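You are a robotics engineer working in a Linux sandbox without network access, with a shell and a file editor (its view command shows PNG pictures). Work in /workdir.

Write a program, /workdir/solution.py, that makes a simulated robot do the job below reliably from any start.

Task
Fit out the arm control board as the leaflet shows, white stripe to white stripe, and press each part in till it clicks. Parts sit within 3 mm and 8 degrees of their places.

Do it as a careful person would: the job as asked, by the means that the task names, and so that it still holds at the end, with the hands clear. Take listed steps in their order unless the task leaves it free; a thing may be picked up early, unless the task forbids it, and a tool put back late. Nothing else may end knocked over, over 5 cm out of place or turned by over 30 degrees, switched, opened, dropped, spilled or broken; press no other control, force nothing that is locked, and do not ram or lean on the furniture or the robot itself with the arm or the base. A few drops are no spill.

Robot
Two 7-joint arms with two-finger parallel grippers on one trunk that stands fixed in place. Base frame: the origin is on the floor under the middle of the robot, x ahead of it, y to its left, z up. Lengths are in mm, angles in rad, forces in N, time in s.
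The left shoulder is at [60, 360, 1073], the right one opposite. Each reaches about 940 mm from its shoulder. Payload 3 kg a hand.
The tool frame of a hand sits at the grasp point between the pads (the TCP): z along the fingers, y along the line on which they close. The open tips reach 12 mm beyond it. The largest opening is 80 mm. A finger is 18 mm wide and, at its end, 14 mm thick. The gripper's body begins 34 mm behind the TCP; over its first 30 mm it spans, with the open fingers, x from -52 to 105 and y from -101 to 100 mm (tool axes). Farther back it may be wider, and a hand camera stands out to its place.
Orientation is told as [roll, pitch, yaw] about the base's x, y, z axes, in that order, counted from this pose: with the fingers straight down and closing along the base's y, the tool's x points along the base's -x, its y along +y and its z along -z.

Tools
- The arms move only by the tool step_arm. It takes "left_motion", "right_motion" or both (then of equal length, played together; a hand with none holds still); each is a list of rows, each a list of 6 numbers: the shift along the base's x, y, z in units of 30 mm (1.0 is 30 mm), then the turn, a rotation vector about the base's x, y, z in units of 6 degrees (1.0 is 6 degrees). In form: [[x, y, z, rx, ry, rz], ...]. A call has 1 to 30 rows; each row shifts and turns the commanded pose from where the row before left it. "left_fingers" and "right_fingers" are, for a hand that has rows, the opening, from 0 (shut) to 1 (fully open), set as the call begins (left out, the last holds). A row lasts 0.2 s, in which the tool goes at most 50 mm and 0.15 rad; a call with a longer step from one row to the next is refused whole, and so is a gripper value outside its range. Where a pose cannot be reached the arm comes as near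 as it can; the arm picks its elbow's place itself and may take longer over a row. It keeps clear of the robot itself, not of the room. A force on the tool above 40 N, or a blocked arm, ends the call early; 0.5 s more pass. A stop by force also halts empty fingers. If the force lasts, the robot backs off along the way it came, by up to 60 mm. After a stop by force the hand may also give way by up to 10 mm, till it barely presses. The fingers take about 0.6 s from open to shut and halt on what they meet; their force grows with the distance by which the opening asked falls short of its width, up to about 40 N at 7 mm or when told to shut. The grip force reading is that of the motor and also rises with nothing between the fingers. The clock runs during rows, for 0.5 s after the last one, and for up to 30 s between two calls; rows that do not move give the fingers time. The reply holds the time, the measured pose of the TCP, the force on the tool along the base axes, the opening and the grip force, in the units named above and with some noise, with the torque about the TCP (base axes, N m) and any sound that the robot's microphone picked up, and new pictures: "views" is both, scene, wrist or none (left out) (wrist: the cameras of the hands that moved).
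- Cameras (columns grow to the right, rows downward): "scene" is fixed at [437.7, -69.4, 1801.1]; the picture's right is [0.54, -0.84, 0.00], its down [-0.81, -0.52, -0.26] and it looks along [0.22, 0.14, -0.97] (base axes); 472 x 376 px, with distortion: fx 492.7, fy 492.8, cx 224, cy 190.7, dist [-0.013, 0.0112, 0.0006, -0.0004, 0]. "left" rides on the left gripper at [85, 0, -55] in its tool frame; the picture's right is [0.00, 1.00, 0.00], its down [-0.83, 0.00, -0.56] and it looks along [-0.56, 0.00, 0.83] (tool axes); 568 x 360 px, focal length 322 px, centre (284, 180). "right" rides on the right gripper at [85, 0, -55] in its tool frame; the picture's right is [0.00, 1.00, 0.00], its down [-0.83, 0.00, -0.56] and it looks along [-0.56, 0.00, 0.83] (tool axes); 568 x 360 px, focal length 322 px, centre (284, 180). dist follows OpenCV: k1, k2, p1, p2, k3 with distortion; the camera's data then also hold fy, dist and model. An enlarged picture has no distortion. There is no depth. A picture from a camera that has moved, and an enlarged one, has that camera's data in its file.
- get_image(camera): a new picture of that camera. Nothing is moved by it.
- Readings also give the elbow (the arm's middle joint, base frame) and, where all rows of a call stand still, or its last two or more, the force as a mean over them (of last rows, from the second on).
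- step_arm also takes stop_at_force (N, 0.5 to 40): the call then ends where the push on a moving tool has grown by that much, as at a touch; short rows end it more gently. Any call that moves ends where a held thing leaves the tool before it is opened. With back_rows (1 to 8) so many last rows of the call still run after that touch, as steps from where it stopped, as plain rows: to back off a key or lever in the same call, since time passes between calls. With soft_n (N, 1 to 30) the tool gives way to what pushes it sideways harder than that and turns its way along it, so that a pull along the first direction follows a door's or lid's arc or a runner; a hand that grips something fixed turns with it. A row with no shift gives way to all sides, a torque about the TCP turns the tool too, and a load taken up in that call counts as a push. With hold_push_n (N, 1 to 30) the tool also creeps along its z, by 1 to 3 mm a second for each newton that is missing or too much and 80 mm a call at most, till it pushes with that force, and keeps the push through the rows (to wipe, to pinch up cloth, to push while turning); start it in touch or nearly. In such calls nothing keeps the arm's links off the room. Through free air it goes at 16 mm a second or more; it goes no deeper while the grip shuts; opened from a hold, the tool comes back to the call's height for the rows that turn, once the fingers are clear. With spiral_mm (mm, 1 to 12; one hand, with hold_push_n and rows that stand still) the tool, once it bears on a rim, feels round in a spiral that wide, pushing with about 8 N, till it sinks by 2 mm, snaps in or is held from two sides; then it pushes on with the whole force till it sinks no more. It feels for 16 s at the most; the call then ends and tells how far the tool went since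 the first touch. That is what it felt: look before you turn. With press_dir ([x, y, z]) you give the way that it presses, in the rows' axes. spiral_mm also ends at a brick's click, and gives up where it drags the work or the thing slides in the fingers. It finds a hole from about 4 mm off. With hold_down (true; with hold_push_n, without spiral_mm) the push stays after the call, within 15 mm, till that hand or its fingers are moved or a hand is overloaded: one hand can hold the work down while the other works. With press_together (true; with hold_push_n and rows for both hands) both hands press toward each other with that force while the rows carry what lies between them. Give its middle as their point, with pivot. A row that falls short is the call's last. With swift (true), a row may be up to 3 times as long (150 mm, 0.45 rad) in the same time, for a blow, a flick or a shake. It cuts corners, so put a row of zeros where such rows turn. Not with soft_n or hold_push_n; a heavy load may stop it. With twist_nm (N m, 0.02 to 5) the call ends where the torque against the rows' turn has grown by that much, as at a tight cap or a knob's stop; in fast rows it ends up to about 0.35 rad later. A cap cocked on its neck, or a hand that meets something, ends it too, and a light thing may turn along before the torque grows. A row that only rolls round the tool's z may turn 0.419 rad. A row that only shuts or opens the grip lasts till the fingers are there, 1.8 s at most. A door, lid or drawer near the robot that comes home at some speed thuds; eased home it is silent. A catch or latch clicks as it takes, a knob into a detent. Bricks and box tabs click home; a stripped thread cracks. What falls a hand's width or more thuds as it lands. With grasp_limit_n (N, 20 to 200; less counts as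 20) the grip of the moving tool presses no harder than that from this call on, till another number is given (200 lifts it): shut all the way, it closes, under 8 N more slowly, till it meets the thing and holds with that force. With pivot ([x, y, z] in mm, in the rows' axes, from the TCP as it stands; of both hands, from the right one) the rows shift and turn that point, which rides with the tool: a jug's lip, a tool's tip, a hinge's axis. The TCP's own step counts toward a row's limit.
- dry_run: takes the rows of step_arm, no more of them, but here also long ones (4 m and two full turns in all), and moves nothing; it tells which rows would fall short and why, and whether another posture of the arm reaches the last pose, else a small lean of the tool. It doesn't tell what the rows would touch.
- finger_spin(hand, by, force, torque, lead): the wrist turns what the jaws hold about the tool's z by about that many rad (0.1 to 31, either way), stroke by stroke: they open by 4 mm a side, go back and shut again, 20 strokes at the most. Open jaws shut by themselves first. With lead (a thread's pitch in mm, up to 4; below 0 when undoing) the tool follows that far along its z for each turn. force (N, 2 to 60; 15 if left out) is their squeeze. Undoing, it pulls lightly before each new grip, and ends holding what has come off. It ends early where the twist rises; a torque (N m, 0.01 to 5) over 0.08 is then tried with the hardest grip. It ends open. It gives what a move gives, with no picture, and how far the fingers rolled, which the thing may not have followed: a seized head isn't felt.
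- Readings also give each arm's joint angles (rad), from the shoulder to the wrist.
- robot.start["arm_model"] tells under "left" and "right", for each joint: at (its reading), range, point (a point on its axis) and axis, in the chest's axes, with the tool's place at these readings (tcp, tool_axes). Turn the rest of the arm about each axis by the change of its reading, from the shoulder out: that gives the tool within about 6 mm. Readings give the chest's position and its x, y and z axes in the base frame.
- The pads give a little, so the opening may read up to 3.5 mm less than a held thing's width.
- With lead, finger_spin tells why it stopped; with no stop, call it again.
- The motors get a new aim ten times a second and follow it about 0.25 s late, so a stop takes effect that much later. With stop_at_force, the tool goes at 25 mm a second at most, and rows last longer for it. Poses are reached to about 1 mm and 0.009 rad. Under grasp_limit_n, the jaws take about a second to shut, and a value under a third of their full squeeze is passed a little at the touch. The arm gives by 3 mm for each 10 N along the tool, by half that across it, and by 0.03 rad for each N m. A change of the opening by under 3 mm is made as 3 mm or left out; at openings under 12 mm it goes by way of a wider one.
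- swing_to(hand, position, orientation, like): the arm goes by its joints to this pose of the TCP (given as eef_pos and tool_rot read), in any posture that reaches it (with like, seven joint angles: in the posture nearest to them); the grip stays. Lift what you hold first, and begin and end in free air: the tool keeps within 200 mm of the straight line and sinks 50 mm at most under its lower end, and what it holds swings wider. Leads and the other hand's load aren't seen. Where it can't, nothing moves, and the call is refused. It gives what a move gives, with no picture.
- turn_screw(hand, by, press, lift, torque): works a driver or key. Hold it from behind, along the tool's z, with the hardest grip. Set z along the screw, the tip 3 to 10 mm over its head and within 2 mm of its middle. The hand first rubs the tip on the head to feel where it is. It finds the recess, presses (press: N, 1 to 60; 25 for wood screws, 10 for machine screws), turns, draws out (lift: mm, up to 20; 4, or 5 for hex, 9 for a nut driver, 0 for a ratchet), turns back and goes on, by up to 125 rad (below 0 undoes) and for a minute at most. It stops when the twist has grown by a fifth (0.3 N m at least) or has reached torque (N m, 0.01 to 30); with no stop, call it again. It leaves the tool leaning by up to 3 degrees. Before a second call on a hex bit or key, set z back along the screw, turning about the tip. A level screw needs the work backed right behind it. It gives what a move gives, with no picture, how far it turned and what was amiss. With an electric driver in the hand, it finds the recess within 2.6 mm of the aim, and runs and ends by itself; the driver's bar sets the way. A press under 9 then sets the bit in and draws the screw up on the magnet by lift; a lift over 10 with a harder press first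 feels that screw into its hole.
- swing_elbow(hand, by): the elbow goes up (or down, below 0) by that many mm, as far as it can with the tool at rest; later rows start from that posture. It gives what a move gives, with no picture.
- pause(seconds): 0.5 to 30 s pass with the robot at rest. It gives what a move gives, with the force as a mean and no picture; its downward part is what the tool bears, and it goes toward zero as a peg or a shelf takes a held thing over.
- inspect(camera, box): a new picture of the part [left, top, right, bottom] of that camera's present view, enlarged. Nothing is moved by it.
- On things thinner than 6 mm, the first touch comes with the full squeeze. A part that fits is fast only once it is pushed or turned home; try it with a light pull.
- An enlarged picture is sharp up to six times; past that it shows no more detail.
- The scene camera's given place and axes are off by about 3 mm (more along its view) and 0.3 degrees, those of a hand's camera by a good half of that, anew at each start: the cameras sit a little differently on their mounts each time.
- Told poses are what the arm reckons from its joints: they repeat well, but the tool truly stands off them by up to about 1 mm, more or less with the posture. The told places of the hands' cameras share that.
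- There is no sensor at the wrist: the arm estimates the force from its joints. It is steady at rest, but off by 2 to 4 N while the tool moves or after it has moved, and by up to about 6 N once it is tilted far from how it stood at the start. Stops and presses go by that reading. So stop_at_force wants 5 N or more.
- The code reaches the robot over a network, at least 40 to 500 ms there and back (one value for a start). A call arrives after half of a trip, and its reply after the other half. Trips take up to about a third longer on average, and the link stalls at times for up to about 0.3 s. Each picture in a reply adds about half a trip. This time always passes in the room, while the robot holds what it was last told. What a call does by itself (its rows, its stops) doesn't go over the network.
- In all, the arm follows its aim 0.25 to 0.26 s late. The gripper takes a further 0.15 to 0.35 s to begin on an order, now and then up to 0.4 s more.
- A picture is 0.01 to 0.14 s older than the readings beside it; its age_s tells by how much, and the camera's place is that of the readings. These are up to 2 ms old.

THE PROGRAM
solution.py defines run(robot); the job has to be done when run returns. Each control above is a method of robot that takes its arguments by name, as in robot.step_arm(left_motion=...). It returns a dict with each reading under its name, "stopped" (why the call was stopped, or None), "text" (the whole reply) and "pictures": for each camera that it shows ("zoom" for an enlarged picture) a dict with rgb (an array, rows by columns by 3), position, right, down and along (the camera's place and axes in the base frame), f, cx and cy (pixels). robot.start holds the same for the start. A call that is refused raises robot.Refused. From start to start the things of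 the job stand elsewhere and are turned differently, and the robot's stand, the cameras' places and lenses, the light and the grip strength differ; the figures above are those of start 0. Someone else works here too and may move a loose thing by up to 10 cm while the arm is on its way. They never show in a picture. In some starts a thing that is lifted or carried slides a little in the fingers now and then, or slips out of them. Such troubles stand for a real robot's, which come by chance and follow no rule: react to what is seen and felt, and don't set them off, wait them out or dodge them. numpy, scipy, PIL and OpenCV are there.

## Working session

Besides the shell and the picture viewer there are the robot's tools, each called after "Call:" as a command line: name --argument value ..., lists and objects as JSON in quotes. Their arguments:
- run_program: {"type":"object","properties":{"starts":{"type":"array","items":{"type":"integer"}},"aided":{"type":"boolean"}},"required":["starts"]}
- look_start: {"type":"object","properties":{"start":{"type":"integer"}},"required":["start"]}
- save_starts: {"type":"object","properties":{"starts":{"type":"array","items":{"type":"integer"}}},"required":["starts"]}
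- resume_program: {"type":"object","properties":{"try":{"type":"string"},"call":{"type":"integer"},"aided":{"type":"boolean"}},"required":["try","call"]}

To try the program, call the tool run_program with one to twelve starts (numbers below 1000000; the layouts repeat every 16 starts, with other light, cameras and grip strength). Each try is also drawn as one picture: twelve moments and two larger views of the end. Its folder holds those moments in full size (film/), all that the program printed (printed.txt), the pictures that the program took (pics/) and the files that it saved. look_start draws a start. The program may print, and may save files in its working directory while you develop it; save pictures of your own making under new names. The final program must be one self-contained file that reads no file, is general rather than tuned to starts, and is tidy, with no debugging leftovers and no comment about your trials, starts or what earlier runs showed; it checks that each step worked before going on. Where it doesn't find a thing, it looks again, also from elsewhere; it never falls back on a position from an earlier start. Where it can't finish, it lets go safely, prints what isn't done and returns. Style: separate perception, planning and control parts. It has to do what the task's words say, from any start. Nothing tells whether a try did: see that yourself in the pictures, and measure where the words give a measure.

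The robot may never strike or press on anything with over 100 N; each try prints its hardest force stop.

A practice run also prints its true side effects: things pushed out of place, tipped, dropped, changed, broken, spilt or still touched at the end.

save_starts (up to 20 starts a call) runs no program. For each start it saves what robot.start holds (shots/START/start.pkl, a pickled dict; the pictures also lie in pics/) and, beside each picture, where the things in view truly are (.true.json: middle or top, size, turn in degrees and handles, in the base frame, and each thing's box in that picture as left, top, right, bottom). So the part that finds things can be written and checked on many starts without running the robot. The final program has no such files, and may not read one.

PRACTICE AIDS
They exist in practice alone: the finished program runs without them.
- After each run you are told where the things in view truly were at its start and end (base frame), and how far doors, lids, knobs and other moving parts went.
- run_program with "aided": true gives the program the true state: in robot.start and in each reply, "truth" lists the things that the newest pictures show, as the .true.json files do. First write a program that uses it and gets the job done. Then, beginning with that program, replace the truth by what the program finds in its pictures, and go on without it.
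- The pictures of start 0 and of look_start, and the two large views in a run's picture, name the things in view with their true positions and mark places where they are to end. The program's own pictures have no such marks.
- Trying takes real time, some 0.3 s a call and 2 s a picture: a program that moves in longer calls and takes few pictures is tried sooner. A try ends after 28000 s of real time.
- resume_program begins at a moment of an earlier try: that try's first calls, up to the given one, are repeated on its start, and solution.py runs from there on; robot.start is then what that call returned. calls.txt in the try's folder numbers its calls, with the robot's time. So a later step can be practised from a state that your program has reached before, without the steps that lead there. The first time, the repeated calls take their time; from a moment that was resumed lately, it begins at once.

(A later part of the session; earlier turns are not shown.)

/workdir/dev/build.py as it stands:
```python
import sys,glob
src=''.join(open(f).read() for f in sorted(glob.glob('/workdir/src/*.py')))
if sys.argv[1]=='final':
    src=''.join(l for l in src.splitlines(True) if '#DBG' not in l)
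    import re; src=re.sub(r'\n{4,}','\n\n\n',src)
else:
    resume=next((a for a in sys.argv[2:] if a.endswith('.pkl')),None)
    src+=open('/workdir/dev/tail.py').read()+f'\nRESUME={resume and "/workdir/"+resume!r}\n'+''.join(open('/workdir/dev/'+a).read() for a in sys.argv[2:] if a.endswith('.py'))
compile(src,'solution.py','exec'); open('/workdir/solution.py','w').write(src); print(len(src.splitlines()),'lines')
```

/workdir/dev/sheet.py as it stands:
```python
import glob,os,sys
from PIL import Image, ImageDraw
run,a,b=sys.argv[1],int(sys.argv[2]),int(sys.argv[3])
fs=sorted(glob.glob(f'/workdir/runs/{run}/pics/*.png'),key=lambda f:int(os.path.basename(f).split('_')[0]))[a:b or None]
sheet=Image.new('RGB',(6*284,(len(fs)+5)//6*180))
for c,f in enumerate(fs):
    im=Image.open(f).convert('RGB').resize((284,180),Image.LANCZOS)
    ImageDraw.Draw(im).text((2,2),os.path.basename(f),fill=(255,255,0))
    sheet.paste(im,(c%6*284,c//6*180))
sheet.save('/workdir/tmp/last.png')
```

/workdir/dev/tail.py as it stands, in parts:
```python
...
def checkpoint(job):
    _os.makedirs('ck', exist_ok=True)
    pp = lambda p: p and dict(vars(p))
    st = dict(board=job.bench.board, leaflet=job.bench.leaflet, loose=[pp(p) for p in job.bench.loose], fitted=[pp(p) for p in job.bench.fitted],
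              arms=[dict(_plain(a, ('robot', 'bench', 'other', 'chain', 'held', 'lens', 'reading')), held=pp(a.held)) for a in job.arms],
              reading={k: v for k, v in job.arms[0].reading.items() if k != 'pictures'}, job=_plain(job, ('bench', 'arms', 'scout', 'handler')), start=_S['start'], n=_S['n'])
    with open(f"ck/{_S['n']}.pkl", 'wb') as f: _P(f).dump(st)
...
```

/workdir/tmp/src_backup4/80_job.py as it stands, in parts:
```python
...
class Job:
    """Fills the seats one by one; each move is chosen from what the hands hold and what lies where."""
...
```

```bash
cd /workdir; cat src/25_kit.py; cat src/10_geom.py
```

```text
def pair(offset):
    return -offset, offset


def prong(colour, x, width, thickness, taper):
    return colour, block(around(x, width), thickness, (-PIN_LENGTH, 0), taper=taper)


def motor_plug():
    solids = [(GREEN, block(22, 10, (0, 15), bevel=0.6)),
              prong(GREEN, -4.6, 9.2, 5, (0.8, 0.8, 1.5)), prong(GREEN, 6.7, 5, 5, (0.8, 0.8, 1.5))]
    for x in (np.arange(4) - 1.5) * 5.05:
        solids += [(MOSS, block(around(x, 3.5), (5, 5.05), (6, 10.5))), (SILVER, disc(x, 0, 1.95, (15, 15.15), 8))]
    return solids


def carrier(colour, width, length, row, pins):
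    """A small circuit board on two rows of pins, with its white stripe."""
    solids = [(colour, block(width, length, (2.5, 4.1))),
              (WHITE, block(width - 0.2, (0.1 - length / 2, 4.1 - length / 2), (4.1, 4.2)))]
    for x in pair(row):
        solids.append((BLACK, block(around(x, 2.5), pins * 2.54, (0, 2.5))))
        solids += [(GOLD, block(around(x, 0.85), around(y, 0.85), (-PIN_LENGTH, 5)))
                   for y in (np.arange(pins) - (pins - 1) / 2) * 2.54]
    return solids


def driver(colour):
    fins = [(colour, block(around(x, 1.4), (-5, 9), (7, 16))) for x in (np.arange(5) - 2) * 2.9]
    return carrier(colour, 16, 23, 6.35, 8) + [(colour, block(13, (-5, 9), (4.1, 7)))] + fins


def relay():
    blades = [prong(SILVER, x, 1.3, 8, (0.35, 0.35, 1.5)) for x in pair(6)]
    return [(NAVY, block(19, 15.4, (0, 16), bevel=0.6))] + blades


def fuse(colour):
    blades = [prong(SILVER, x, 5.1, 0.8, (0.25, 0.25, 1.5)) for x in pair(4.75)]
    return [(colour, block(18.9, 4.4, (0, 10.4), bevel=0.4)), (colour, block(19, 5.4, (10.4, 13), bevel=0.4))] + blades


def fan():
    solids = [(BLACK, block(86, 40, (22, 24.6), corner=2.6)), (BLACK, block(40, 40, (24.6, 34.7), corner=2.6))]
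    for x in pair(40):
        solids += [(BLACK, block(around(x, 5.8), 19.8, (0, 22))), prong(BLACK, x, 3, 14, (0.65, 0.65, 1.5))]
    return solids + [(SILVER, disc(x, y, 2, (34.7, 35.1), 8)) for x in pair(16) for y in pair(16)]


def arming_plug():
    round_ = np.arange(6) * np.pi / 3
    wire = 4.9 + 1.8 * np.cos(round_)
    rings = [np.column_stack([wire * np.cos(a), 1.8 * np.sin(round_), 18 + wire * np.sin(a)])
             for a in np.linspace(-0.5, np.pi + 0.5, 8)]
    return [(YELLOW, block(20, 10.1, (0, 16.1), bevel=1.1)), prong(YELLOW, -4, 7.4, 6.1, (0.8, 0.8, 1.6)),
            prong(YELLOW, 5.8, 4.1, 4.1, (0.8, 0.8, 1.6))] + [(RED, np.vstack(two)) for two in zip(rings, rings[1:])]


@dataclass(eq=False)
class Kind:
    """A kind of part.  Its frame lies under its body: pins down, stripe toward -y, wide prong toward -x.

    hull: boxes that enclose it.  grips: boxes that the pads may squeeze, each with the axes on which they may.
    """
    name: str
    solids: list
    colour: int
    hull: list
    grips: list
    keyed: bool = True

    @cached_property
    def shape(self):
        return Shape(self.solids)

    @cached_property
    def boxes(self):
        return Boxes.from_limits(self.hull)


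def module(name, solids, colour, width, length, row, pins, top):
    board = (*pair(width / 2), *pair(length / 2), 2.5, 4.1)
    rows = [(*around(x, 2.5), *pair(pins * 1.27), 0, 2.5) for x in pair(row)]
    rows += [(*around(x, 1), *pair(pins * 1.27 - 0.8), -PIN_LENGTH, 0) for x in pair(row)]
    return Kind(name, solids, colour, [top, board] + rows, [(top, "xy"), (board, "xy")])


def canned(name, colour, width, length, row, pins, can):
    solids = carrier(colour, width, length, row, pins) + [(SILVER, block(13, can, (4.1, 10), bevel=0.4))]
    return module(name, solids, colour, width, length, row, pins, (-6.5, 6.5, *can, 4.1, 10))


def plain(name, solids, colour, body, others, keyed=True):
    return Kind(name, solids, colour, [body] + others, [(body, "xy")], keyed)


PIN_LENGTH = 6.0
HEAT_SINK = (-6.5, 6.5, -5, 9, 4.1, 16)
FUSE_BODY, FUSE_BLADES = (-9.5, 9.5, -2.6, 2.6, 0, 13), [(-7.3, 7.3, -0.5, 0.5, -6, 0)]
FAN_BODY, FAN_PLATE = (-20, 20, -20, 20, 22, 35), (-43, 43, -20, 20, 22, 24.6)
FAN_LEGS = [(*around(x, 6), -10, 10, 0, 22) for x in pair(40)]

MOTOR_PLUG = plain("motor plug", motor_plug(), GREEN, (-11, 11, -5, 5, 0, 15), [(-9.2, 9.2, -2.5, 2.5, -6, 0)])
PURPLE_DRIVER = module("purple stepper driver", driver(PURPLE), PURPLE, 16, 23, 6.35, 8, HEAT_SINK)
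RED_DRIVER = module("red stepper driver", driver(RED), RED, 16, 23, 6.35, 8, HEAT_SINK)
NETWORK = canned("network module", TEAL, 20, 30, 7.62, 8, (-1.1, 11.9))
PROCESSOR = canned("processor module", BLACK, 23, 42, 8.89, 14, (-7.1, 18.1))
RELAY = plain("relay", relay(), NAVY, (-9.5, 9.5, -7.7, 7.7, 0, 16), [(-6.7, 6.7, -4, 4, -6, 0)], keyed=False)
RED_FUSE = plain("10 A fuse", fuse(RED), RED, FUSE_BODY, FUSE_BLADES, keyed=False)
BLUE_FUSE = plain("15 A fuse", fuse(CYAN), CYAN, FUSE_BODY, FUSE_BLADES, keyed=False)
FAN = Kind("fan", fan(), BLACK,
           [FAN_BODY, FAN_PLATE] + FAN_LEGS + [(*around(x, 3), -7, 7, -6, 0) for x in pair(40)],
           [(FAN_BODY, "xyz")] + [(leg, "xy") for leg in FAN_LEGS], keyed=False)
ARMING_PLUG = plain("arming plug", arming_plug(), YELLOW, (-10, 10, -5, 5, 0, 16),
                    [(-7.7, 7.9, -3, 3, -6, 0), (-6.7, 6.7, -1.8, 1.8, 16, 24.7)])
KINDS = (MOTOR_PLUG, PURPLE_DRIVER, RED_DRIVER, NETWORK, PROCESSOR, RELAY, RED_FUSE, BLUE_FUSE, FAN, ARMING_PLUG)

# The board's frame lies in the middle of its top face: x away from the robot, y to the left.
SOCKET_HEIGHT = 6.8
PLATE_TOP, FOAM_TOP, MAT_TOP, TABLE_TOP = -11.7, -6.0, -20.0, -22.0
AXIS_ROWS = (78, 38, -2, -42)
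FOAM_PADS = [(-163, 110, 143.8, 260, MAT_TOP, FOAM_TOP), (-163, 110, -260, -143.8, MAT_TOP, FOAM_TOP),
             (-177.6, -141.8, -55.7, 55.7, MAT_TOP, FOAM_TOP)]
PAD_MIDDLE = 203.0
CIRCUIT_LIMITS = (-70, 70, -105, 105, -1.6, 0)
PLATE_LIMITS = (-85.3, 85.3, -121.2, 121.2, MAT_TOP, PLATE_TOP)
MAT_LIMITS = (-230, 135, -300, 300, TABLE_TOP - 30, MAT_TOP)
TABLE_LIMITS = (-250, 450, -900, 900, TABLE_TOP - 120, TABLE_TOP)


def sockets():
    """Colour and limits of each socket."""
    rows = [(GREEN, 54, y, 9, 22.6) for y in AXIS_ROWS]
    rows += [(BLACK, 14, y + side, 24.2, 5.3) for y in AXIS_ROWS for side in pair(6.35)]
    rows += [(BLACK, -40, 78 + side, 39.5, 5.3) for side in pair(8.89)]
    rows += [(BLACK, -44, 33 + side, 24.2, 5.3) for side in pair(7.62)]
    rows += [(BLACK, -44, y + side, 12, 5.2) for y in (-12, -52) for side in pair(6)]
    rows += [(WHITE, 14, y, 18, 7) for y in (58, -22)] + [(WHITE, x, -84, 5.2, 18.7) for x in (20, -12)]
    rows += [(YELLOW, 54, -80, 10.2, 11.4), (YELLOW, 54, -89.8, 8.2, 8.2)]
    return [(colour, (*around(x, depth), *around(y, width), 0, SOCKET_HEIGHT)) for colour, x, y, depth, width in rows]


def board_solids():
    stripes = [(-2.5, y, 18) for y in AXIS_ROWS] + [(-63.8, 78, 23), (-61.8, 33, 20)]
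    solids = [slab(LACQUER, CIRCUIT_LIMITS), slab(STEEL, PLATE_LIMITS)]
    solids += [(WHITE, block(around(x, 4), around(y, width), (0, 0.1))) for x, y, width in stripes]
    for colour, limits in sockets():
        solids.append(slab(colour, limits))
        if colour in (BLACK, WHITE):
            solids.append(slab(HOLLOW, np.add(limits, (0.75, -0.75, 0.75, -0.75, SOCKET_HEIGHT - 0.1, 0.02))))
    return solids


def slab(colour, limits):
    return colour, block(*np.reshape(limits, (3, 2)))


BOARD = Shape(board_solids(), spacing=1.5)
PADS = Shape([slab(FOAM, limits) for limits in FOAM_PADS], spacing=4)
STUD = PRINT, disc(114, -280, 7, (MAT_TOP, MAT_TOP + 2))
GROUND = Shape([slab(MAT, MAT_LIMITS), slab(TABLE, TABLE_LIMITS), STUD], spacing=100)

# The leaflet's frame lies in the middle of its lower edge, z up its slope.
# Its dark drawings are given as (y, z, width, height).
LEAFLET_LEAN = 30.0
LEAFLET_LIMITS = (0, 150, -212, 212, 0, 308)
LEAFLET = Shape([slab(PRINT, (0, 3, *LEAFLET_LIMITS[2:]))], spacing=100)
DRAWINGS = ((152, 231, 74, 50), (100, 55, 92, 62), (-102, 48, 96, 67))


@dataclass(eq=False)
class Seat:
    kind: Kind
    x: float
    y: float

    def poses(self, board):
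        """The poses in which the part sits rightly."""
        return board @ pose((self.x, self.y, SOCKET_HEIGHT), turn("z", [-90] if self.kind.keyed else [-90, 90]))

    def __str__(self):
        return f"{self.kind.name} at ({self.x}, {self.y}) on the board"


# The leaflet's steps, in their order.
STEPS = (
    [Seat(MOTOR_PLUG, 54, y) for y in AXIS_ROWS],
    [Seat(kind, 14, y) for kind, y in zip((PURPLE_DRIVER, PURPLE_DRIVER, RED_DRIVER, PURPLE_DRIVER), AXIS_ROWS)],
    [Seat(PROCESSOR, -40, 78), Seat(NETWORK, -44, 33)],
    [Seat(RELAY, -44, -12), Seat(RELAY, -44, -52)],
    [Seat(RED_FUSE, 20, -84), Seat(BLUE_FUSE, -12, -84)],
    [Seat(FAN, 14, 18)],
    [Seat(ARMING_PLUG, 54, -84)],
)
# ======================================================================================
# Geometry
# ======================================================================================

UP = np.array([0.0, 0.0, 1.0])


def unit(v):
    v = np.asarray(v, float)
    return v / np.maximum(np.linalg.norm(v, axis=-1, keepdims=True), 1e-12)


def turn(axis, degrees):
    """Rotation matrix about 'x', 'y' or 'z'."""
    return Rotation.from_euler(axis, degrees, degrees=True).as_matrix()


def rotvec(matrix):
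    return Rotation.from_matrix(matrix).as_rotvec()


def from_rotvec(vector):
    return Rotation.from_rotvec(vector).as_matrix()


def pose(position=(0, 0, 0), rotation=np.eye(3)):
    position, rotation = np.asarray(position, float), np.asarray(rotation, float)
    out = np.zeros(np.broadcast_shapes(position.shape[:-1], rotation.shape[:-2]) + (4, 4))
    out[..., :3, :3], out[..., :3, 3], out[..., 3, 3] = rotation, position, 1.0
    return out


def inverse(frame):
    back = np.swapaxes(frame[..., :3, :3], -1, -2)
    return pose(-(back @ frame[..., :3, 3:])[..., 0], back)


def apply(frame, points):
    return np.asarray(points, float) @ frame[:3, :3].T + frame[:3, 3]


def shifted(frame, offset):
    """The pose moved by an offset along the base axes."""
    return pose(frame[..., :3, 3] + offset, frame[..., :3, :3])


def backed(frame, distance):
    """The tool pose drawn back along its fingers."""
    return frame @ pose((0, 0, -distance))


def difference(a, b):
    """Distance in mm and angle in degrees between two poses."""
    angle = np.linalg.norm(rotvec(a[:3, :3].T @ b[:3, :3]))
    return np.linalg.norm(a[:3, 3] - b[:3, 3]), np.degrees(angle)


def blend(a, b, shares):
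    """Poses on the straight way from a to b."""
    shares = np.asarray(shares, float)[:, None]
    spin = from_rotvec(shares * rotvec(b[:3, :3] @ a[:3, :3].T))
    return pose(a[:3, 3] + shares * (b[:3, 3] - a[:3, 3]), spin @ a[:3, :3])


@dataclass
class Boxes:
    """Oriented boxes; the last leading axis counts the boxes of one body."""
    centre: np.ndarray
    axes: np.ndarray
    half: np.ndarray

    @staticmethod
    def from_limits(limits):
        """From rows of (x0, x1, y0, y1, z0, z1)."""
        limits = np.asarray(limits, float)
        low, high = limits[..., 0::2], limits[..., 1::2]
        return Boxes((low + high) / 2, np.broadcast_to(np.eye(3), low.shape + (3,)), np.abs(high - low) / 2)

    @staticmethod
    def join(groups):
        return Boxes(*(np.concatenate([getattr(g, name) for g in groups]) for name in ("centre", "axes", "half")))

    def __getitem__(self, index):
        return Boxes(self.centre[index], self.axes[index], self.half[index])

    def placed(self, frames):
        rotation = frames[..., None, :3, :3]
        centre = (rotation @ self.centre[..., None])[..., 0] + frames[..., None, :3, 3]
        return Boxes(centre, rotation @ self.axes, np.broadcast_to(self.half, centre.shape))

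    def grown(self, margin):
        return Boxes(self.centre, self.axes, self.half + margin)

    def near(self, point, radius):
        local = np.abs(((point - self.centre)[:, None, :] @ self.axes)[:, 0])
        return self[np.linalg.norm(np.maximum(local - self.half, 0), axis=1) < radius]


def pair_gaps(a, b):
    """Width of the best separating slab between boxes a[i] and b[i]; below zero they overlap."""
    relative = np.swapaxes(a.axes, -1, -2) @ b.axes
    size = np.abs(relative)
    offset = ((b.centre - a.centre)[:, None, :] @ a.axes)[:, 0]
    gap = (np.abs(offset) - a.half - (size @ b.half[..., None])[..., 0]).max(1)
    offset_b = (offset[:, None, :] @ relative)[:, 0]
    gap = np.maximum(gap, (np.abs(offset_b) - b.half - (a.half[:, None, :] @ size)[:, 0]).max(1))
    rest_b = b.half[:, None, [1, 2, 0]] * size[:, :, [2, 0, 1]] + b.half[:, None, [2, 0, 1]] * size[:, :, [1, 2, 0]]
    for i, j, k in ((0, 1, 2), (1, 2, 0), (2, 0, 1)):
        length = np.sqrt(np.maximum(1 - relative[:, i] ** 2, 1e-9))
        reach = a.half[:, j, None] * size[:, k] + a.half[:, k, None] * size[:, j] + rest_b[:, i]
        apart = np.abs(offset[:, k, None] * relative[:, j] - offset[:, j, None] * relative[:, k]) - reach
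        gap = np.maximum(gap, np.where(length > 0.05, apart / length, -1e9).max(1))
    return gap


def gaps(bodies, obstacles, limit=12.0):
    """For each box of each body, its distance from the nearest obstacle, up to a limit."""
    shape = bodies.centre.shape[:-1]
    flat = Boxes(bodies.centre.reshape(-1, 3), bodies.axes.reshape(-1, 3, 3), bodies.half.reshape(-1, 3))
    radius = np.linalg.norm(flat.half, axis=1)
    out = np.full(len(radius), float(limit))
    for centre, axes, half in zip(obstacles.centre, obstacles.axes, obstacles.half):
        outside = np.maximum(np.abs((flat.centre - centre) @ axes) - half, 0)
        close = np.flatnonzero(np.linalg.norm(outside, axis=1) - radius < out)
        if len(close):
            other = Boxes(centre[None], axes[None], half[None])
            out[close] = np.minimum(out[close], pair_gaps(flat[close], other))
    return out.reshape(shape)


class Chain:
    """Kinematics of one arm, from the joint axes that the robot tells."""

    REST = np.array([0.3, 0.2, 0.1, 2.1, 0.0, 0.8, -0.8])
    STIFFNESS = np.array([0.0, 0.0, 1.0, 0.0, 0.1, 0.0, 0.1])
    LEVER = 300.0

    def __init__(self, model, chest):
        self.zero = np.array(model["at"])
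        self.low, self.high = np.array(model["range"]).T
        self.points = apply(chest, model["point"])
        self.axes = unit(np.array(model["axis"]) @ chest[:3, :3].T)
        self.tool = chest @ pose(model["tcp"], Rotation.from_matrix(np.array(model["tool_axes"]).T).as_matrix())

    def forward(self, joints):
        """Tool poses, with a point on each joint and its axis, for rows of joint angles."""
        rotation, shift = np.eye(3)[None], np.zeros((len(joints), 3))
        points, axes = [], []
        for point, axis, angle in zip(self.points, self.axes, (joints - self.zero).T):
            points.append(rotation @ point + shift)
            axes.append(np.broadcast_to(rotation @ axis, shift.shape))
            cross = np.cross(np.eye(3), axis)
            angle = angle[:, None, None]
            rotation = rotation @ (np.eye(3) + np.sin(angle) * cross + (1 - np.cos(angle)) * (cross @ cross))
            shift = points[-1] - rotation @ point
        return pose(shift, rotation) @ self.tool, np.stack(points, 1), np.stack(axes, 1)

    def solve(self, targets):
        """Joint angles for tool poses, and how far they stay from the limits (below zero: out of reach)."""
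        joints = np.tile(self.REST, (len(targets), 1))
        middle = (self.low[6] + self.high[6]) / 2
        for step in range(26):
            tools, points, axes = self.forward(joints)
            if step == 0:
                across = np.einsum("ni,nij->nj", targets[:, :3, 0], tools[:, :3, :3])
                joints[:, 6] += np.arctan2(across[:, 1], across[:, 0]) * (axes[:, 6] * tools[:, :3, 2]).sum(1)
                continue
            error = np.hstack([(targets[:, :3, 3] - tools[:, :3, 3]) / self.LEVER,
                               rotvec(targets[:, :3, :3] @ np.swapaxes(tools[:, :3, :3], 1, 2))])
            jacobian = np.concatenate([np.cross(axes, tools[:, None, :3, 3] - points) / self.LEVER, axes], 2)
            gram = np.swapaxes(jacobian, 1, 2) @ jacobian + 0.003 * np.eye(6)
            drift = np.zeros_like(joints)
            if step < 20:
                crowding = np.maximum(self.low + 0.3 - joints, 0) - np.maximum(joints - self.high + 0.3, 0)
                drift = 0.3 * self.STIFFNESS * (self.REST - joints) + (0.8 * crowding if step > 9 else 0)
            wanted = error - (drift[:, None, :] @ jacobian)[:, 0]
            move = drift + (jacobian @ np.linalg.solve(gram, wanted[..., None]))[..., 0]
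            joints += move / np.maximum(1, np.abs(move).max(1, keepdims=True) / 0.5)
            if step < 10:
                joints[:, 6] = (joints[:, 6] - middle + np.pi) % (2 * np.pi) - np.pi + middle
            joints[:, :6] = np.clip(joints[:, :6], self.low[:6], self.high[:6])
        room = np.minimum(joints - self.low, self.high - joints)
        room[:, 3] = np.minimum(room[:, 3], joints[:, 3] - 0.62)
        return joints, np.where(np.abs(error).max(1) < 0.01, room.min(1), -1.0)
```

```bash
cd /workdir; python dev/sheet.py 034_start80 -60 0; cat dev/tail.py; cat dev/stop1.py
```

```text
# ---- development wrapper ----
import time as _time, pickle as _pickle, os as _os, io as _io, traceback as _tb, re as _re
np.set_printoptions(precision=1, suppress=True, linewidth=200)
_S = dict(n=0, t0=_time.time(), truth=None, shown=0, tt=0.0, calltime=0.0)
import builtins as _b, resource as _res
_LOG = open('log.txt', 'a') if not globals().get('OFFLINE') else __import__('sys').stdout
def say(*a):
    _b.print(f"[{_S['n']} {_time.time()-_S['t0']:.0f}s]", *(f'{x:.2f}' if isinstance(x, (float, np.floating)) else x for x in a), flush=True, file=_LOG)
def print(*a, **k):
    _b.print(*a, **k)
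    if _LOG is not __import__('sys').stdout: _b.print(*a, file=_LOG, flush=True)
def _final(job):
    try:
        b = job.bench.board[:3, 3]; arm = job.scout.aim(b, ABOVE, 260, ABOVE[:, 2] // 1)
        v = arm.picture(b, 235); x, y = np.meshgrid(np.arange(80, -80, -.4), np.arange(115, -115, -.4), indexing='ij')
        cv2.imwrite('dbg/final.jpg', cv2.remap(v.rgb[..., ::-1], v.project(apply(job.bench.board, np.stack([x, y, 0 * x + 12], -1))).astype(np.float32), None, cv2.INTER_CUBIC))
        _pickle.dump((job.bench.board, _S['truth']), open('dbg/final.pkl', 'wb'))
    except Exception as e: say('no final', e)
def _truth_off(part):
    T = [t for t in _S['truth'] or [] if max(t['size']) < 100]
    if not T: return ''
    t = min(T, key=lambda t: np.linalg.norm(t['centre'] - part.middle))
    return f"| true {t['name'][:8]} {part.middle - t['centre']} tilt {np.degrees(np.arccos(part.pose[2,2].clip(-1,1))):.0f}/{t.get('tilt')}"
def show(tag, part, views, point, before=None):
    _S['shown'] += 1; ims = []
    for v in views:
        im = v.rgb[..., ::-1].copy()
        if part is not None:
            s = Scan(v, part.kind.shape, part.pose, .7, 4000)
            if len(s.index):
                t = s.match(part.pose, np.zeros(3), 1.5 * s.step)[2]
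                for (u, w), q in zip(v.project(s.points), t):
                    if 0 <= u < im.shape[1] and 0 <= w < im.shape[0]: cv2.circle(im, (int(u*16), int(w*16)), 10, (0,255,255) if q > .4 else (0,0,255), -1, cv2.LINE_8, 4)
        ims.append(im)
    _os.makedirs('dbg', exist_ok=True); cv2.imwrite(f"dbg/{_S['n']:04d}_{tag}.jpg", np.hstack(ims), [cv2.IMWRITE_JPEG_QUALITY, 85])
    if part is None: return say(tag, 'none at', point)
    d = '' if before is None else f'moved {part.middle - before.middle} {difference(part.pose, before.pose)[1]:.0f}deg'
    say(tag, len(views), part.kind.name[:10], part.middle, f'sc {part.score:.0f} sup {part.support:.2f} like {part.likeness:.2f} riv {part.rival:.2f}', d, _truth_off(part))
_NAMED = {**{'k%d' % i: k for i, k in enumerate(KINDS)}, **{'s%d' % i: s for i, s in enumerate(sum(STEPS, []))}, 'BOARD': BOARD, 'PADS': PADS, 'GROUND': GROUND, 'LEAFLET': LEAFLET}
_SAVED = {}
class _P(_pickle.Pickler):
    def persistent_id(s, o):
        for n, x in _NAMED.items():
            if o is x: return n
        if isinstance(o, _Robot): return 'robot'
        if isinstance(o, View):
            if id(o) not in _SAVED:
                name = _os.path.abspath(f'ck/v{len(_SAVED)}.pkl'); _SAVED[id(o)] = (name, o)
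                _pickle.dump(dict(rgb=cv2.imencode('.png', o.rgb)[1], f=o.focal, cx=o.centre[0]+.5, cy=o.centre[1]+.5, camera=o.camera, gains=o.gains, screens=[(next((n for n, x in _NAMED.items() if sh is x or sh is getattr(x, 'shape', None)), None), fr) for sh, fr in o.screens], ground=[fr for _, fr in o.ground]), open(name, 'wb'))
            return 'view:' + _SAVED[id(o)][0]
        if isinstance(o, type) and globals().get(o.__name__) is o: return 'cls:' + o.__name__
class _U(_pickle.Unpickler):
    def persistent_load(s, n):
        if n == 'robot': return _S.get('robot')
        if n.startswith('cls:'): return globals()[n[4:]]
        if n.startswith('view:'):
            d = _pickle.load(open(n[5:], 'rb')); d['rgb'] = cv2.imdecode(d['rgb'], 1)
            return View(d, d['camera'], d['gains'], [(getattr(_NAMED[k], 'shape', _NAMED[k]), fr) for k, fr in d['screens'] if k], [(GROUND, fr) for fr in d['ground']])
        return _NAMED[n]
def _plain(o, skip=()): return {k: v for k, v in vars(o).items() if k not in skip}
def checkpoint(job):
    _os.makedirs('ck', exist_ok=True)
    pp = lambda p: p and dict(vars(p))
    st = dict(board=job.bench.board, leaflet=job.bench.leaflet, loose=[pp(p) for p in job.bench.loose], fitted=[pp(p) for p in job.bench.fitted],
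              arms=[dict(_plain(a, ('robot', 'bench', 'other', 'chain', 'held', 'lens', 'reading')), held=pp(a.held)) for a in job.arms],
              reading={k: v for k, v in job.arms[0].reading.items() if k != 'pictures'}, job=_plain(job, ('bench', 'arms', 'scout', 'handler')), start=_S['start'], n=_S['n'])
    with open(f"ck/{_S['n']}.pkl", 'wb') as f: _P(f).dump(st)
def restore(path, robot):
    st = _U(open(path, 'rb')).load(); robot.start = _S['start'] = st['start']; job = Job(robot); b = job.bench
    b.board, b.leaflet, b.loose, b.fitted = st['board'], st['leaflet'], [Part(**p) for p in st['loose']], [Part(**p) for p in st['fitted']]
    for a, d in zip(job.arms, st['arms']): d.pop('rest', 0); vars(a).update(d); a.held = d['held'] and Part(**d['held']); a.reading = st['reading']
    vars(job).update(st['job']); _S['n'] = 0; say('restored', path)
    return job
class _Robot:
    def __init__(s, r): s.r = r; s.start = r.start; s.Refused = r.Refused
    def __getattr__(s, n):
        def f(**k):
            t = _time.time(); r = getattr(s.r, n)(**k); _S['n'] += 1; _S['calltime'] += _time.time() - t
            if r.get('truth'): _S['truth'] = r['truth']
            odd = [l for l in r['text'].split('\n') if l and ('out of reach' in l or not _re.match(r'(time_s|left|right|chest|truth)', l))] if n == 'step_arm' else []
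            odd = [o for o in odd if not o.startswith('stops so far')]
            if n == 'dry_run' and 'short' in r['text']: say('  dry', r['text'][:5], r['text'].split('(', 1)[-1][:110])
            if r['stopped'] or odd: say('  >>', r['stopped'] and r['stopped'].split('; the commanded')[0], '|', ' / '.join(o for o in odd if o != r['stopped'])[:300])
            return r
        return f
_run = run
def run(robot):
    robot = _S['robot'] = _Robot(robot); _S['t0'] = _time.time()
    if 'arm_model' in robot.start:
        _S['start'] = dict(robot.start, pictures={k: dict(p, rgb=np.zeros(p['rgb'].shape[:2] + (0,))) for k, p in robot.start['pictures'].items()})
    try:
        if RESUME:
            job = restore(RESUME, robot); job.scout.prepare = lambda: None; sv = job.scout.survey
            job.scout.survey = lambda *a, **k: None if k.get('rounds') == 2 and not a else sv(*a, **k)
            try: job.work()
            except Trouble as t: print('Stopped', t)
            job.finish()
        else: _run(robot)
    except SystemExit: pass
    except Exception: print(_tb.format_exc())
    say('END calltime', _S['calltime'], 'cpu', _time.process_time(), 'MB', _res.getrusage(0).ru_maxrss // 1024)

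_fill=Job.fill
def _f(self,seat):
    r=_fill(self,seat); raise SystemExit
Job.fill=_f; Job.MOVES=6
```

View /workdir/tmp/last.png

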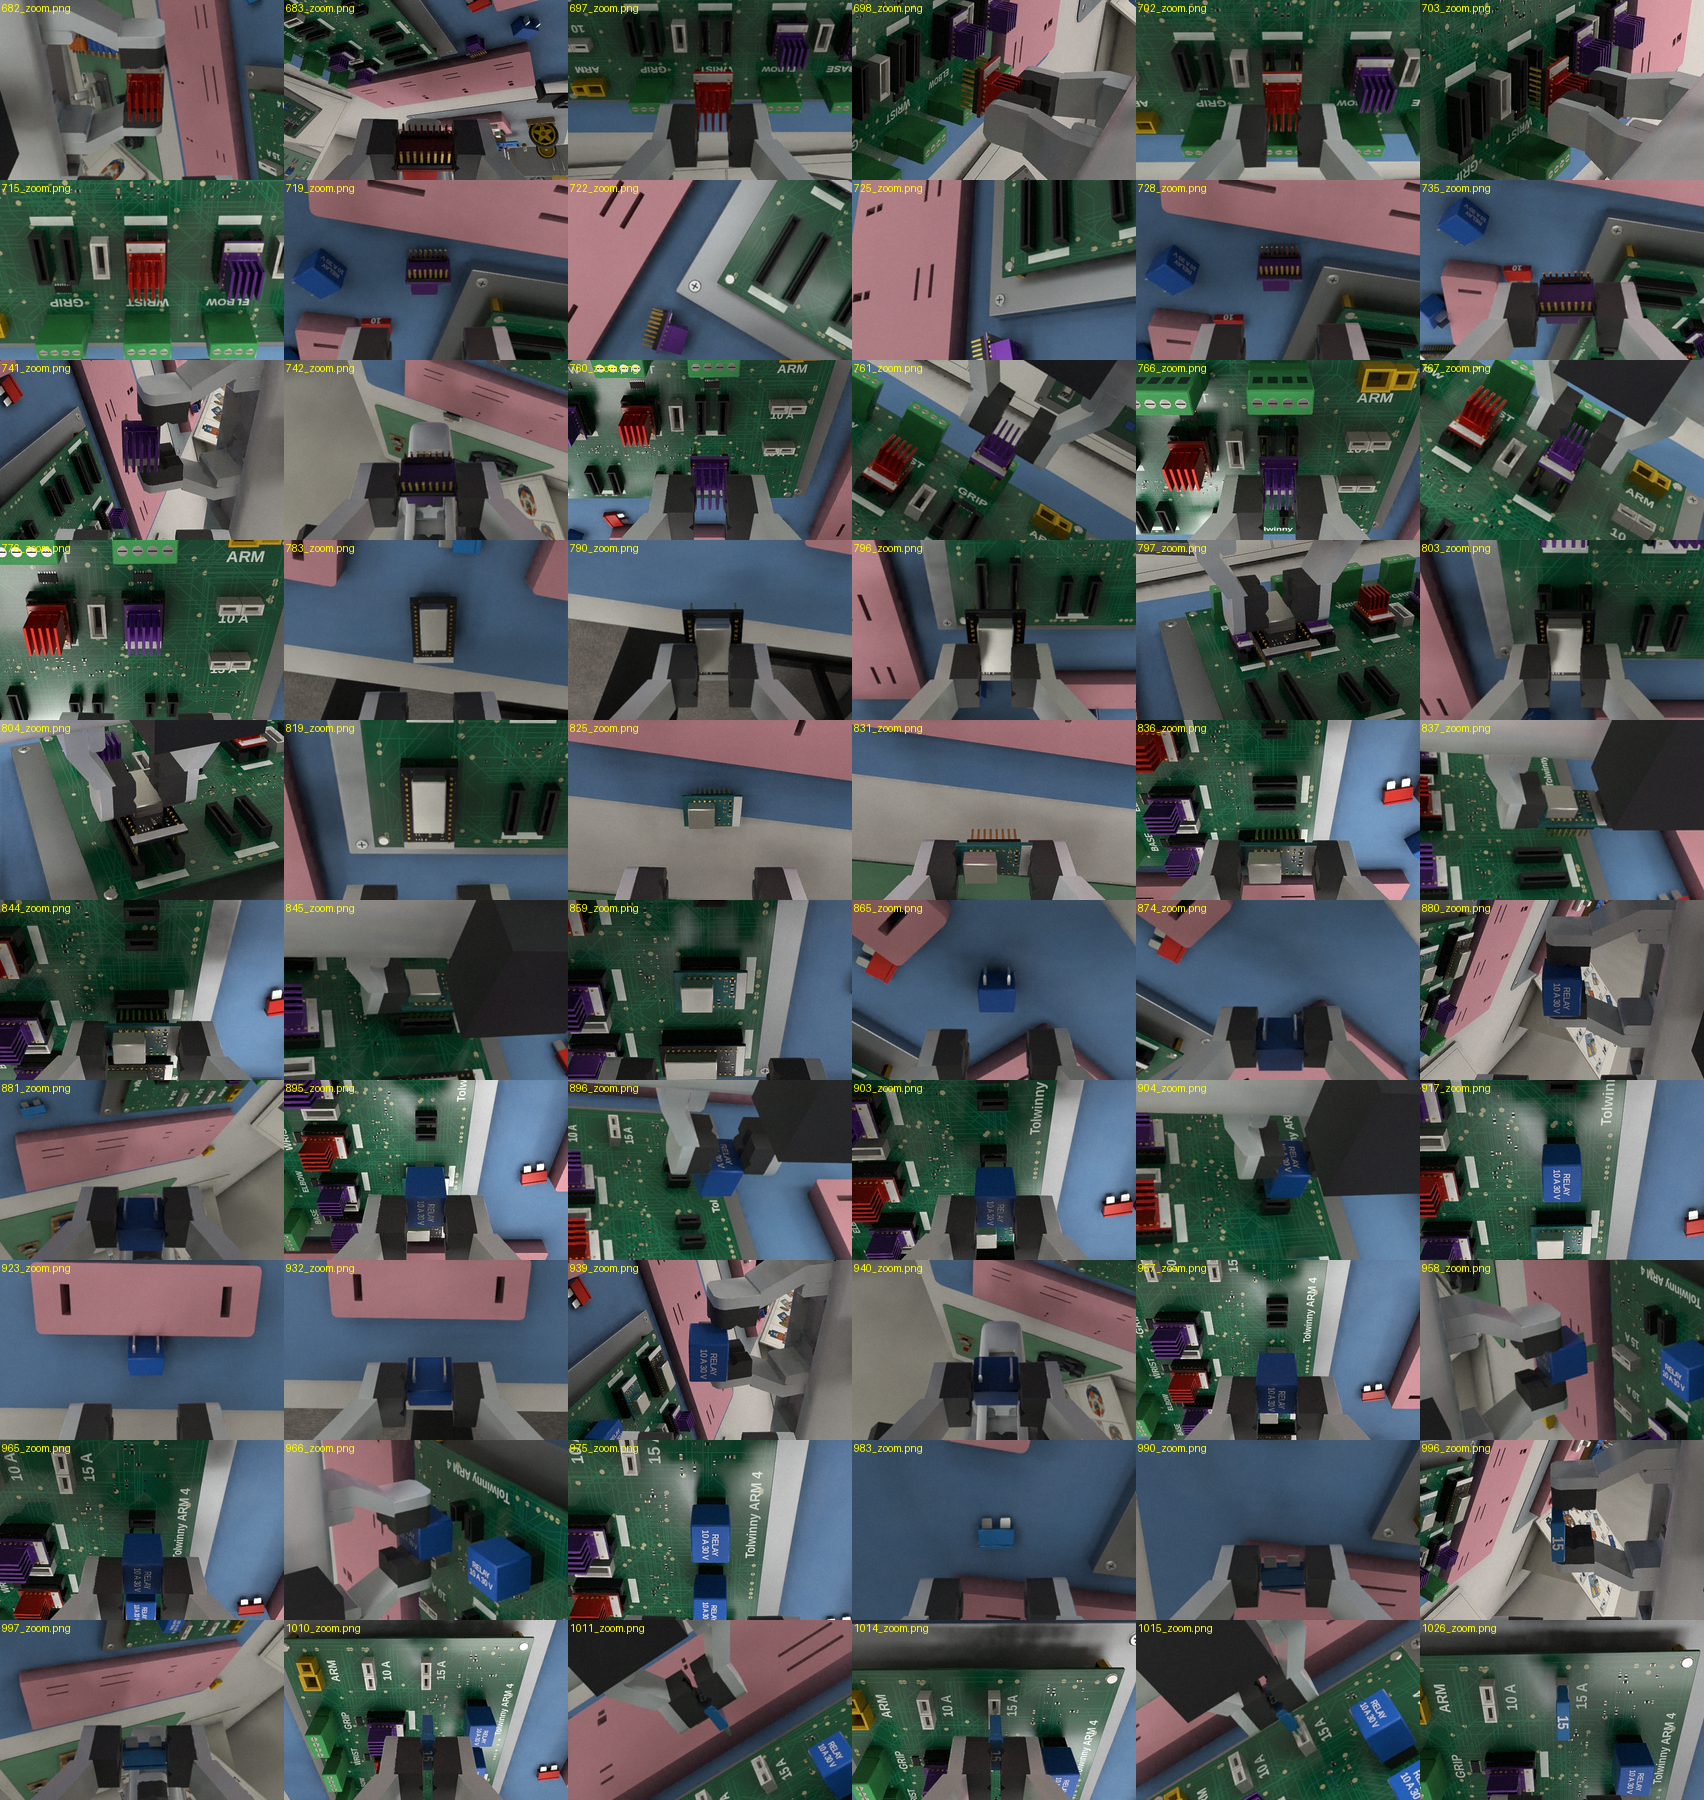

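```bash
cd /workdir; cat > dev/stop0.py <<'E'

def _f(self,seat):
    checkpoint(self); raise SystemExit
Job.fill=_f; Job.finish=lambda self: None
E
python dev/build.py dev stop0.py; cat src/35_recognise.py
```

```text
2582 lines


def mingled_colours():
    """For a surface of each colour, how readily other colours show on it: print, holes, shade."""
    table = np.eye(OTHER + 1, dtype=np.float32)
    table[LACQUER, [WHITE, BLACK, MOSS, GOLD, GREEN]] = 0.6, 0.4, 0.4, 0.2, 0.2
    table[FOAM, BLACK] = 0.15
    table[HOLLOW] = table[BLACK] + table[LACQUER]
    table[PRINT] = 0.6
    table[OTHER, [SILVER, BLACK, TABLE, LACQUER]] = 1, 1, 1, 0.5
    return table


MINGLED = mingled_colours()


class Patch:
    """A flat grid of points in a view; at each, the log odds of every colour against what is known to be there."""

    def __init__(self, view, frame, half_size, step):
        self.view, self.frame, self.step = view, frame, step
        across, down = np.meshgrid(*(np.arange(-n, n + 1) * step for n in np.round(np.divide(half_size, step))))
        self.points = apply(frame, np.stack([across, down, 0 * down], -1))
        self.rays = unit(self.points - view.eye)
        depth, colour = view.cast(self.rays.reshape(-1, 3), view.screens + view.ground)
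        self.depth = np.where(view.shows(self.points), depth.reshape(down.shape), 0)
        spread = 2 * round(1.8 / step) + 1
        expected = cv2.dilate(MINGLED[colour.reshape(down.shape)], np.ones((spread, spread)))
        self.suits = colour_table()[shade_of(view.sample(self.points, step))]
        self.odds = np.log((self.suits + 0.04) / ((self.suits * expected).max(2, keepdims=True) + 0.04))
        self.odds[self.depth < np.linalg.norm(self.points - view.eye, axis=2) - 30] = 0

    @staticmethod
    def facing(view, point, radius, step):
        sight = unit(point - view.eye)
        right = unit(np.cross(view.camera[:3, 1], sight))
        return Patch(view, pose(point, np.column_stack([right, np.cross(sight, right), sight])), (radius, radius), step)

    def favouring(self, bonus):
        """The patch with better odds for all colours: that brings out a part that lies on things of its own colours."""
        patch = copy.copy(self)
        patch.odds = self.odds + np.float32(bonus) * (self.depth > 0)[..., None]
        return patch

    def covered(self, shape, frame):
        """Rows, columns and colours of the grid points at which a shape at this pose would be seen."""
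        eye, sight = apply(inverse(frame), self.view.eye), apply(frame, shape.middle) - self.view.eye
        rows, columns = np.nonzero(self.rays @ sight > np.sqrt(max(sight @ sight - shape.radius ** 2, 0)))
        depth, colours, _ = shape.cast(eye, self.rays[rows, columns] @ frame[:3, :3])
        seen = depth < np.minimum(self.depth[rows, columns] + 1.5, 1e4)
        return rows[seen], columns[seen], colours[seen]


class Gallery:
    """Small pictures of a kind of part from all sides, one layer for each of its colours."""

    HALF, SHIFT, ROLLS, SIDES = 11, 8, 36, 300

    def __init__(self, shape):
        self.step = shape.radius / (self.HALF - 0.2)
        self.colours = np.unique(shape.colours[:-1])
        height, angle = np.linspace(-1, 1, 2 * self.SIDES + 1)[1::2], np.arange(self.SIDES) * np.pi * (3 - 5 ** 0.5)
        sights = np.column_stack([np.cos(angle), np.sin(angle), height / np.sqrt(1 - height ** 2)])
        sights = unit(sights)
        rights = unit(np.cross(sights, UP))
        self.axes = np.stack([rights, np.cross(sights, rights), sights], -1)
        ticks = np.arange(-self.HALF, self.HALF + 1)
        self.inside = np.hypot(*np.meshgrid(ticks, ticks)) <= self.HALF
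        cells = np.stack(np.meshgrid(ticks, ticks), -1)[self.inside]
        spots = (cells[:, None] + np.array([(-1, -3), (3, -1), (1, 3), (-3, 1)]) / 8).reshape(-1, 2) * self.step
        layers = []
        for axes in np.array_split(self.axes, 30):
            origins = shape.middle + spots @ np.swapaxes(axes[..., :2], 1, 2) - 100 * axes[:, None, :, 2]
            seen = shape.cast(origins.reshape(-1, 3), np.repeat(axes[..., 2], len(spots), 0))[1]
            layers.append((seen.reshape(len(axes), -1, 4, 1) == self.colours).mean(2, dtype=np.float32))
        self.pictures = np.concatenate(layers).reshape(self.SIDES, -1)
        self.area = self.pictures.sum(1).max()

    def bound(self, patch):
        """A score that no match in the patch exceeds."""
        near = np.linalg.norm(patch.points - patch.frame[:3, 3], axis=2) < (self.HALF + self.SHIFT) * self.step
        odds = np.sort(patch.odds[near][:, self.colours].max(1).clip(0))
        return odds[-int(self.area * (self.step / patch.step) ** 2):].sum() * patch.step ** 2

    def match(self, patch):
        """For each roll and side: the rotation of the part, its best score, and where its middle then appears."""
        odds = cv2.GaussianBlur(patch.odds[..., self.colours], (0, 0), 0.4 * self.step / patch.step)
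        ticks = np.arange(-self.HALF - self.SHIFT, self.HALF + self.SHIFT + 1)
        grid = np.stack(np.meshgrid(ticks, ticks), -1) * self.step
        shifts = grid[self.HALF:-self.HALF, self.HALF:-self.HALF]
        tried = np.linalg.norm(shifts, axis=2) <= (self.SHIFT + 0.01) * self.step
        rows, columns = (a[:, None] + b for a, b in zip(np.nonzero(tried), np.nonzero(self.inside)))
        windows = rows * len(ticks) + columns
        rolls = turn("z", np.arange(self.ROLLS) * 360 / self.ROLLS)
        scores, places = [], []
        for roll in rolls:
            pixels = (grid @ roll[:2, :2].T / patch.step + len(odds) // 2).astype(np.float32)
            turned = cv2.remap(odds, pixels, None, cv2.INTER_LINEAR).reshape(len(ticks) ** 2, -1)
            table = turned.take(windows, 0).reshape(len(windows), -1) @ self.pictures.T
            scores.append(table.max(0) * self.step ** 2)
            places.append(apply(patch.frame, shifts[tried][table.argmax(0)] @ roll[:, :2].T))
        rotations = (patch.frame[:3, :3] @ rolls)[:, None] @ np.swapaxes(self.axes, 1, 2)
        return rotations, np.array(scores), np.array(places)

    def nearest(self, patch, rotations):
        """Roll and side under which a patch shows the part at each of these rotations."""
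        local = patch.frame[:3, :3].T @ rotations
        side = (local[..., 2, :] @ self.axes[..., 2].T).argmax(-1)
        right = (local @ self.axes[side][..., :1])[..., 0]
        roll = np.round(np.arctan2(right[..., 1], right[..., 0]) / (2 * np.pi) * self.ROLLS).astype(int)
        return roll % self.ROLLS, side


@cache
def gallery(kind):
    return Gallery(kind.shape)


def guesses(kind, patches, count=5):
    """Rough poses of a part in some patches, each with its score, best first."""
    matches = [gallery(kind).match(patch) for patch in patches]
    rotations = matches[0][0].reshape(-1, 3, 3)
    cells = [gallery(kind).nearest(patch, rotations) for patch in patches]
    total = sum(scores[cell] for (_, scores, _), cell in zip(matches, cells))
    found = []
    for _ in range(count):
        best = total.argmax()
        normal, pull = 0.002 * np.eye(3), 0.002 * patches[0].frame[:3, 3]
        for patch, (_, _, places), (roll, side) in zip(patches, matches, cells):
            ray = unit(places[roll[best], side[best]] - patch.view.eye)
            across = np.eye(3) - np.outer(ray, ray)
            normal, pull = normal + across, pull + across @ patch.view.eye
        middle = np.linalg.solve(normal, pull)
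        found.append((total[best], pose(middle - rotations[best] @ kind.shape.middle, rotations[best])))
        total[(rotations * rotations[best]).sum((1, 2)) > 1 + 2 * np.cos(np.radians(35))] = -np.inf
    return found


@dataclass(eq=False)
class Part:
    """A part with its pose; the rest tells how well the views bore that out, and how near another reading came."""
    kind: Kind
    pose: np.ndarray
    score: float = 0.0
    support: float = 0.0
    likeness: float = 0.0
    rival: float = 0.0
    views: list = field(default_factory=list)

    @property
    def middle(self):
        return apply(self.pose, self.kind.shape.middle)

    @property
    def boxes(self):
        return self.kind.boxes.placed(self.pose)

    @property
    def body(self):
        return self.kind.shape, self.pose

    @property
    def plausible(self):
        return self.support > 0.38 and self.likeness > 0.45 and self.score > 100 * len(self.views)

    @property
    def certain(self):
        return self.plausible and self.support > 0.5 and self.rival < 0.93

    def moved(self, frame):
        return replace(self, pose=frame @ self.pose)

    def agrees(self, other, distance=2.0, angle=15.0):
        """Whether another reading gives the same kind and about the same pose."""
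        poses = other.pose @ pose(rotation=turn("z", [0] if self.kind.keyed else [0, 180]))
        return (self.kind is other.kind and np.linalg.norm(self.middle - other.middle) < distance
                and min(difference(self.pose, frame)[1] for frame in poses) < angle)


def patches_of(kind, views, point):
    return [Patch.facing(view, point, *((90, 1.2) if kind is FAN else (44, 0.55))) for view in views]


def sinking(shape, frame, ground):
    """How deep a shape at this pose would reach into the ground."""
    corners = apply(frame, shape.corners)
    lowest = corners[corners[:, 2].argmin()]
    depths = [body.cast(apply(inverse(place), lowest + 40 * UP), -place[2:3, :3])[0][0] for body, place in ground]
    return max(40 - min(depths, default=40), 0)


def measure(kind, guess, patches, **options):
    """Fits a part to the edges in some patches, and scores it by edges and colours."""
    views = [patch.view for patch in patches]
    fitted = fit(kind.shape, guess, views, **options)
    score, area, alike = 6 * (fitted.found - 0.35 * fitted.asked), 0.0, 0.0
    for patch, shift in zip(patches, fitted.shifts):
        cells = patch.covered(kind.shape, shifted(fitted.pose, shift))
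        score += patch.odds[cells].sum() * patch.step ** 2
        alike += patch.suits[cells].sum() * patch.step ** 2
        area += len(cells[0]) * patch.step ** 2
    score -= 0.05 * abs(score) * max(sinking(kind.shape, fitted.pose, views[0].ground) - 1, 0)
    kept = [view.among([]) for view in views]
    return Part(kind, fitted.pose, score, fitted.support, alike / max(area, 1), views=kept)


def lookalikes(part, patches):
    """Poses in which a part looks much the same: turned over, or slid along a line of sight or by one pin."""
    kind, middle = part.kind, part.kind.shape.middle
    turns = [turn("x", 180)] + [turn(axis, 180) for axis in "yz" if kind.keyed]
    if kind is RELAY:
        turns, middle = turns + [turn("z", 90), turn("x", 90), turn("x", -90)], kind.boxes.centre[0]
    elif kind in (MOTOR_PLUG, RED_FUSE, BLUE_FUSE):
        turns += [turn("y", 90), turn("y", -90)]
    poses = [part.pose @ pose(middle - rotation @ middle, rotation) for rotation in turns]
    slides = [3.4 * patch.frame[:3, 2] for patch in patches[:2] if patches[1:]]
    if GOLD in kind.shape.colours:
        slides.append(2.54 * part.pose[:3, 1])
    return poses + [shifted(part.pose, way) for slide in slides for way in pair(slide)]


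def best_of(parts):
    return max(parts, key=lambda part: part.score, default=None)


def contest(parts, patches, **options):
    """The best of some readings and of their lookalikes; patches gives the patches for a kind."""
    for _ in range(3):
        best = best_of(parts)
        shown = patches(best.kind)
        parts = parts + [measure(best.kind, guess, shown, **options) for guess in [best.pose] + lookalikes(best, shown)]
        if best_of(parts).score < 1.03 * best.score:
            break
    best = best_of(parts)
    rivals = [part.score for part in parts if not best.agrees(part, 4.0)]
    return replace(best, rival=max(rivals, default=0) / max(best.score, 1))


def recognise(views, point, kinds, bonus=0.0, **options):
    """The part of one of these kinds that best explains the views around a point; None if none does."""
    sized = cache(lambda large: patches_of(FAN if large else None, views, point))

    def patches(kind):
        return sized(kind is FAN)

    favoured = {kind: [patch.favouring(bonus) for patch in patches(kind)] for kind in kinds}
    bounds = {kind: sum(gallery(kind).bound(patch) for patch in favoured[kind]) for kind in kinds}
    rough = []
    for kind in sorted(kinds, key=bounds.get, reverse=True):
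        if bounds[kind] > max([100] + [0.9 * score for score, _, _ in rough]):
            rough += [(score, kind, guess) for score, guess in guesses(kind, favoured[kind])]
    rough = sorted(rough, key=lambda entry: -entry[0])[:8]
    parts = [measure(kind, guess, patches(kind), reaches=(*((8, 3.5) if kind is FAN else (3,)), 1.5, 0.8), **options)
             for score, kind, guess in rough if score > max(0.6 * rough[0][0], 50)]
    return contest(parts, patches, **options) if parts else None


def find_again(expected, views, slack):
    """A part that should be about where it is expected; another reading of it has to be clearly the better one."""
    kind = expected.kind
    patches = patches_of(kind, views, expected.middle)
    depth = 4 if views[1:] else 0.25
    options = dict(doubt=(4, 4, depth, 10, 10, 10), axes=patches[0].frame[:3, :3], slack=slack)
    part = measure(kind, expected.pose, patches, reaches=(4, 2, 1, 0.6), **options)
    rival = contest([part], lambda _: patches, **options)
    if rival.support < 0.5:
        rival = best_of([rival, recognise(views, expected.middle, [kind], **options) or rival])
    margin = 0.02 if rival.agrees(part, 8.0) else 0.12
    return rival if rival.score > part.score + margin * max(part.score, 1000) else part


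def is_gone(part, view):
    """Whether a view shows the bare bench where a part should lie."""
    if not view.shows(part.middle, 20):
        return False
    patch = Patch.facing(view, part.middle, part.kind.shape.radius + 2, 1.0)
    odds = patch.odds[patch.covered(*part.body)]
    return len(odds) > 50 and odds.mean() < -0.7


def strange_spots(view, board, middle, half_size, sought=()):
    """Points on the bench, with their strengths, where a view shows something that is not known to be there.

    The colours of the sought kinds count even where they might be mere print or shade.
    """
    patch = Patch(view, board @ pose((*middle, MAT_TOP + 11)), half_size, 1.2)
    local = apply(inverse(board), patch.points)
    on_bench = (local[..., 0] > -258) & (local[..., 0] < 175) & (np.abs(local[..., 1]) < 378)
    strange = patch.odds[..., BLACK:HOLLOW].max(2) > 1.7
    for kind in sought:
        strange |= patch.odds[..., kind.shape.colours[:-1]].max(2) > 0.55
    strange = cv2.morphologyEx((strange & on_bench).astype(np.uint8), cv2.MORPH_OPEN, np.ones((3, 3)))
    strength = cv2.GaussianBlur(strange.astype(np.float32), (0, 0), 5)
    peaks = (strength >= cv2.dilate(strength, np.ones((13, 13)))) & (strength > 0.1)
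    rays, plane = patch.rays[peaks], np.linalg.norm(patch.points[peaks] - view.eye, axis=1)
    depths = np.clip(patch.depth[peaks] + 9 / rays[:, 2], plane - 30, plane + 3)
    return list(zip(strength[peaks], view.eye + rays * depths[:, None]))


def registered(view, board):
    """The view with its camera shifted so that the board is seen where it is known to be."""
    view, screens = view.among([]), view.screens
    view.screens = [body for body in screens if body[0] is not BOARD]
    fitted = fit(BOARD, board, [view], reaches=(5.5, 2.5, 1.2, 0.7), doubt=(0.01,) * 6, slack=0.8, count=900)
    view.screens = screens
    if fitted.support > 0.3:
        view.camera = shifted(view.camera, -fitted.shifts[0])
    return view
```

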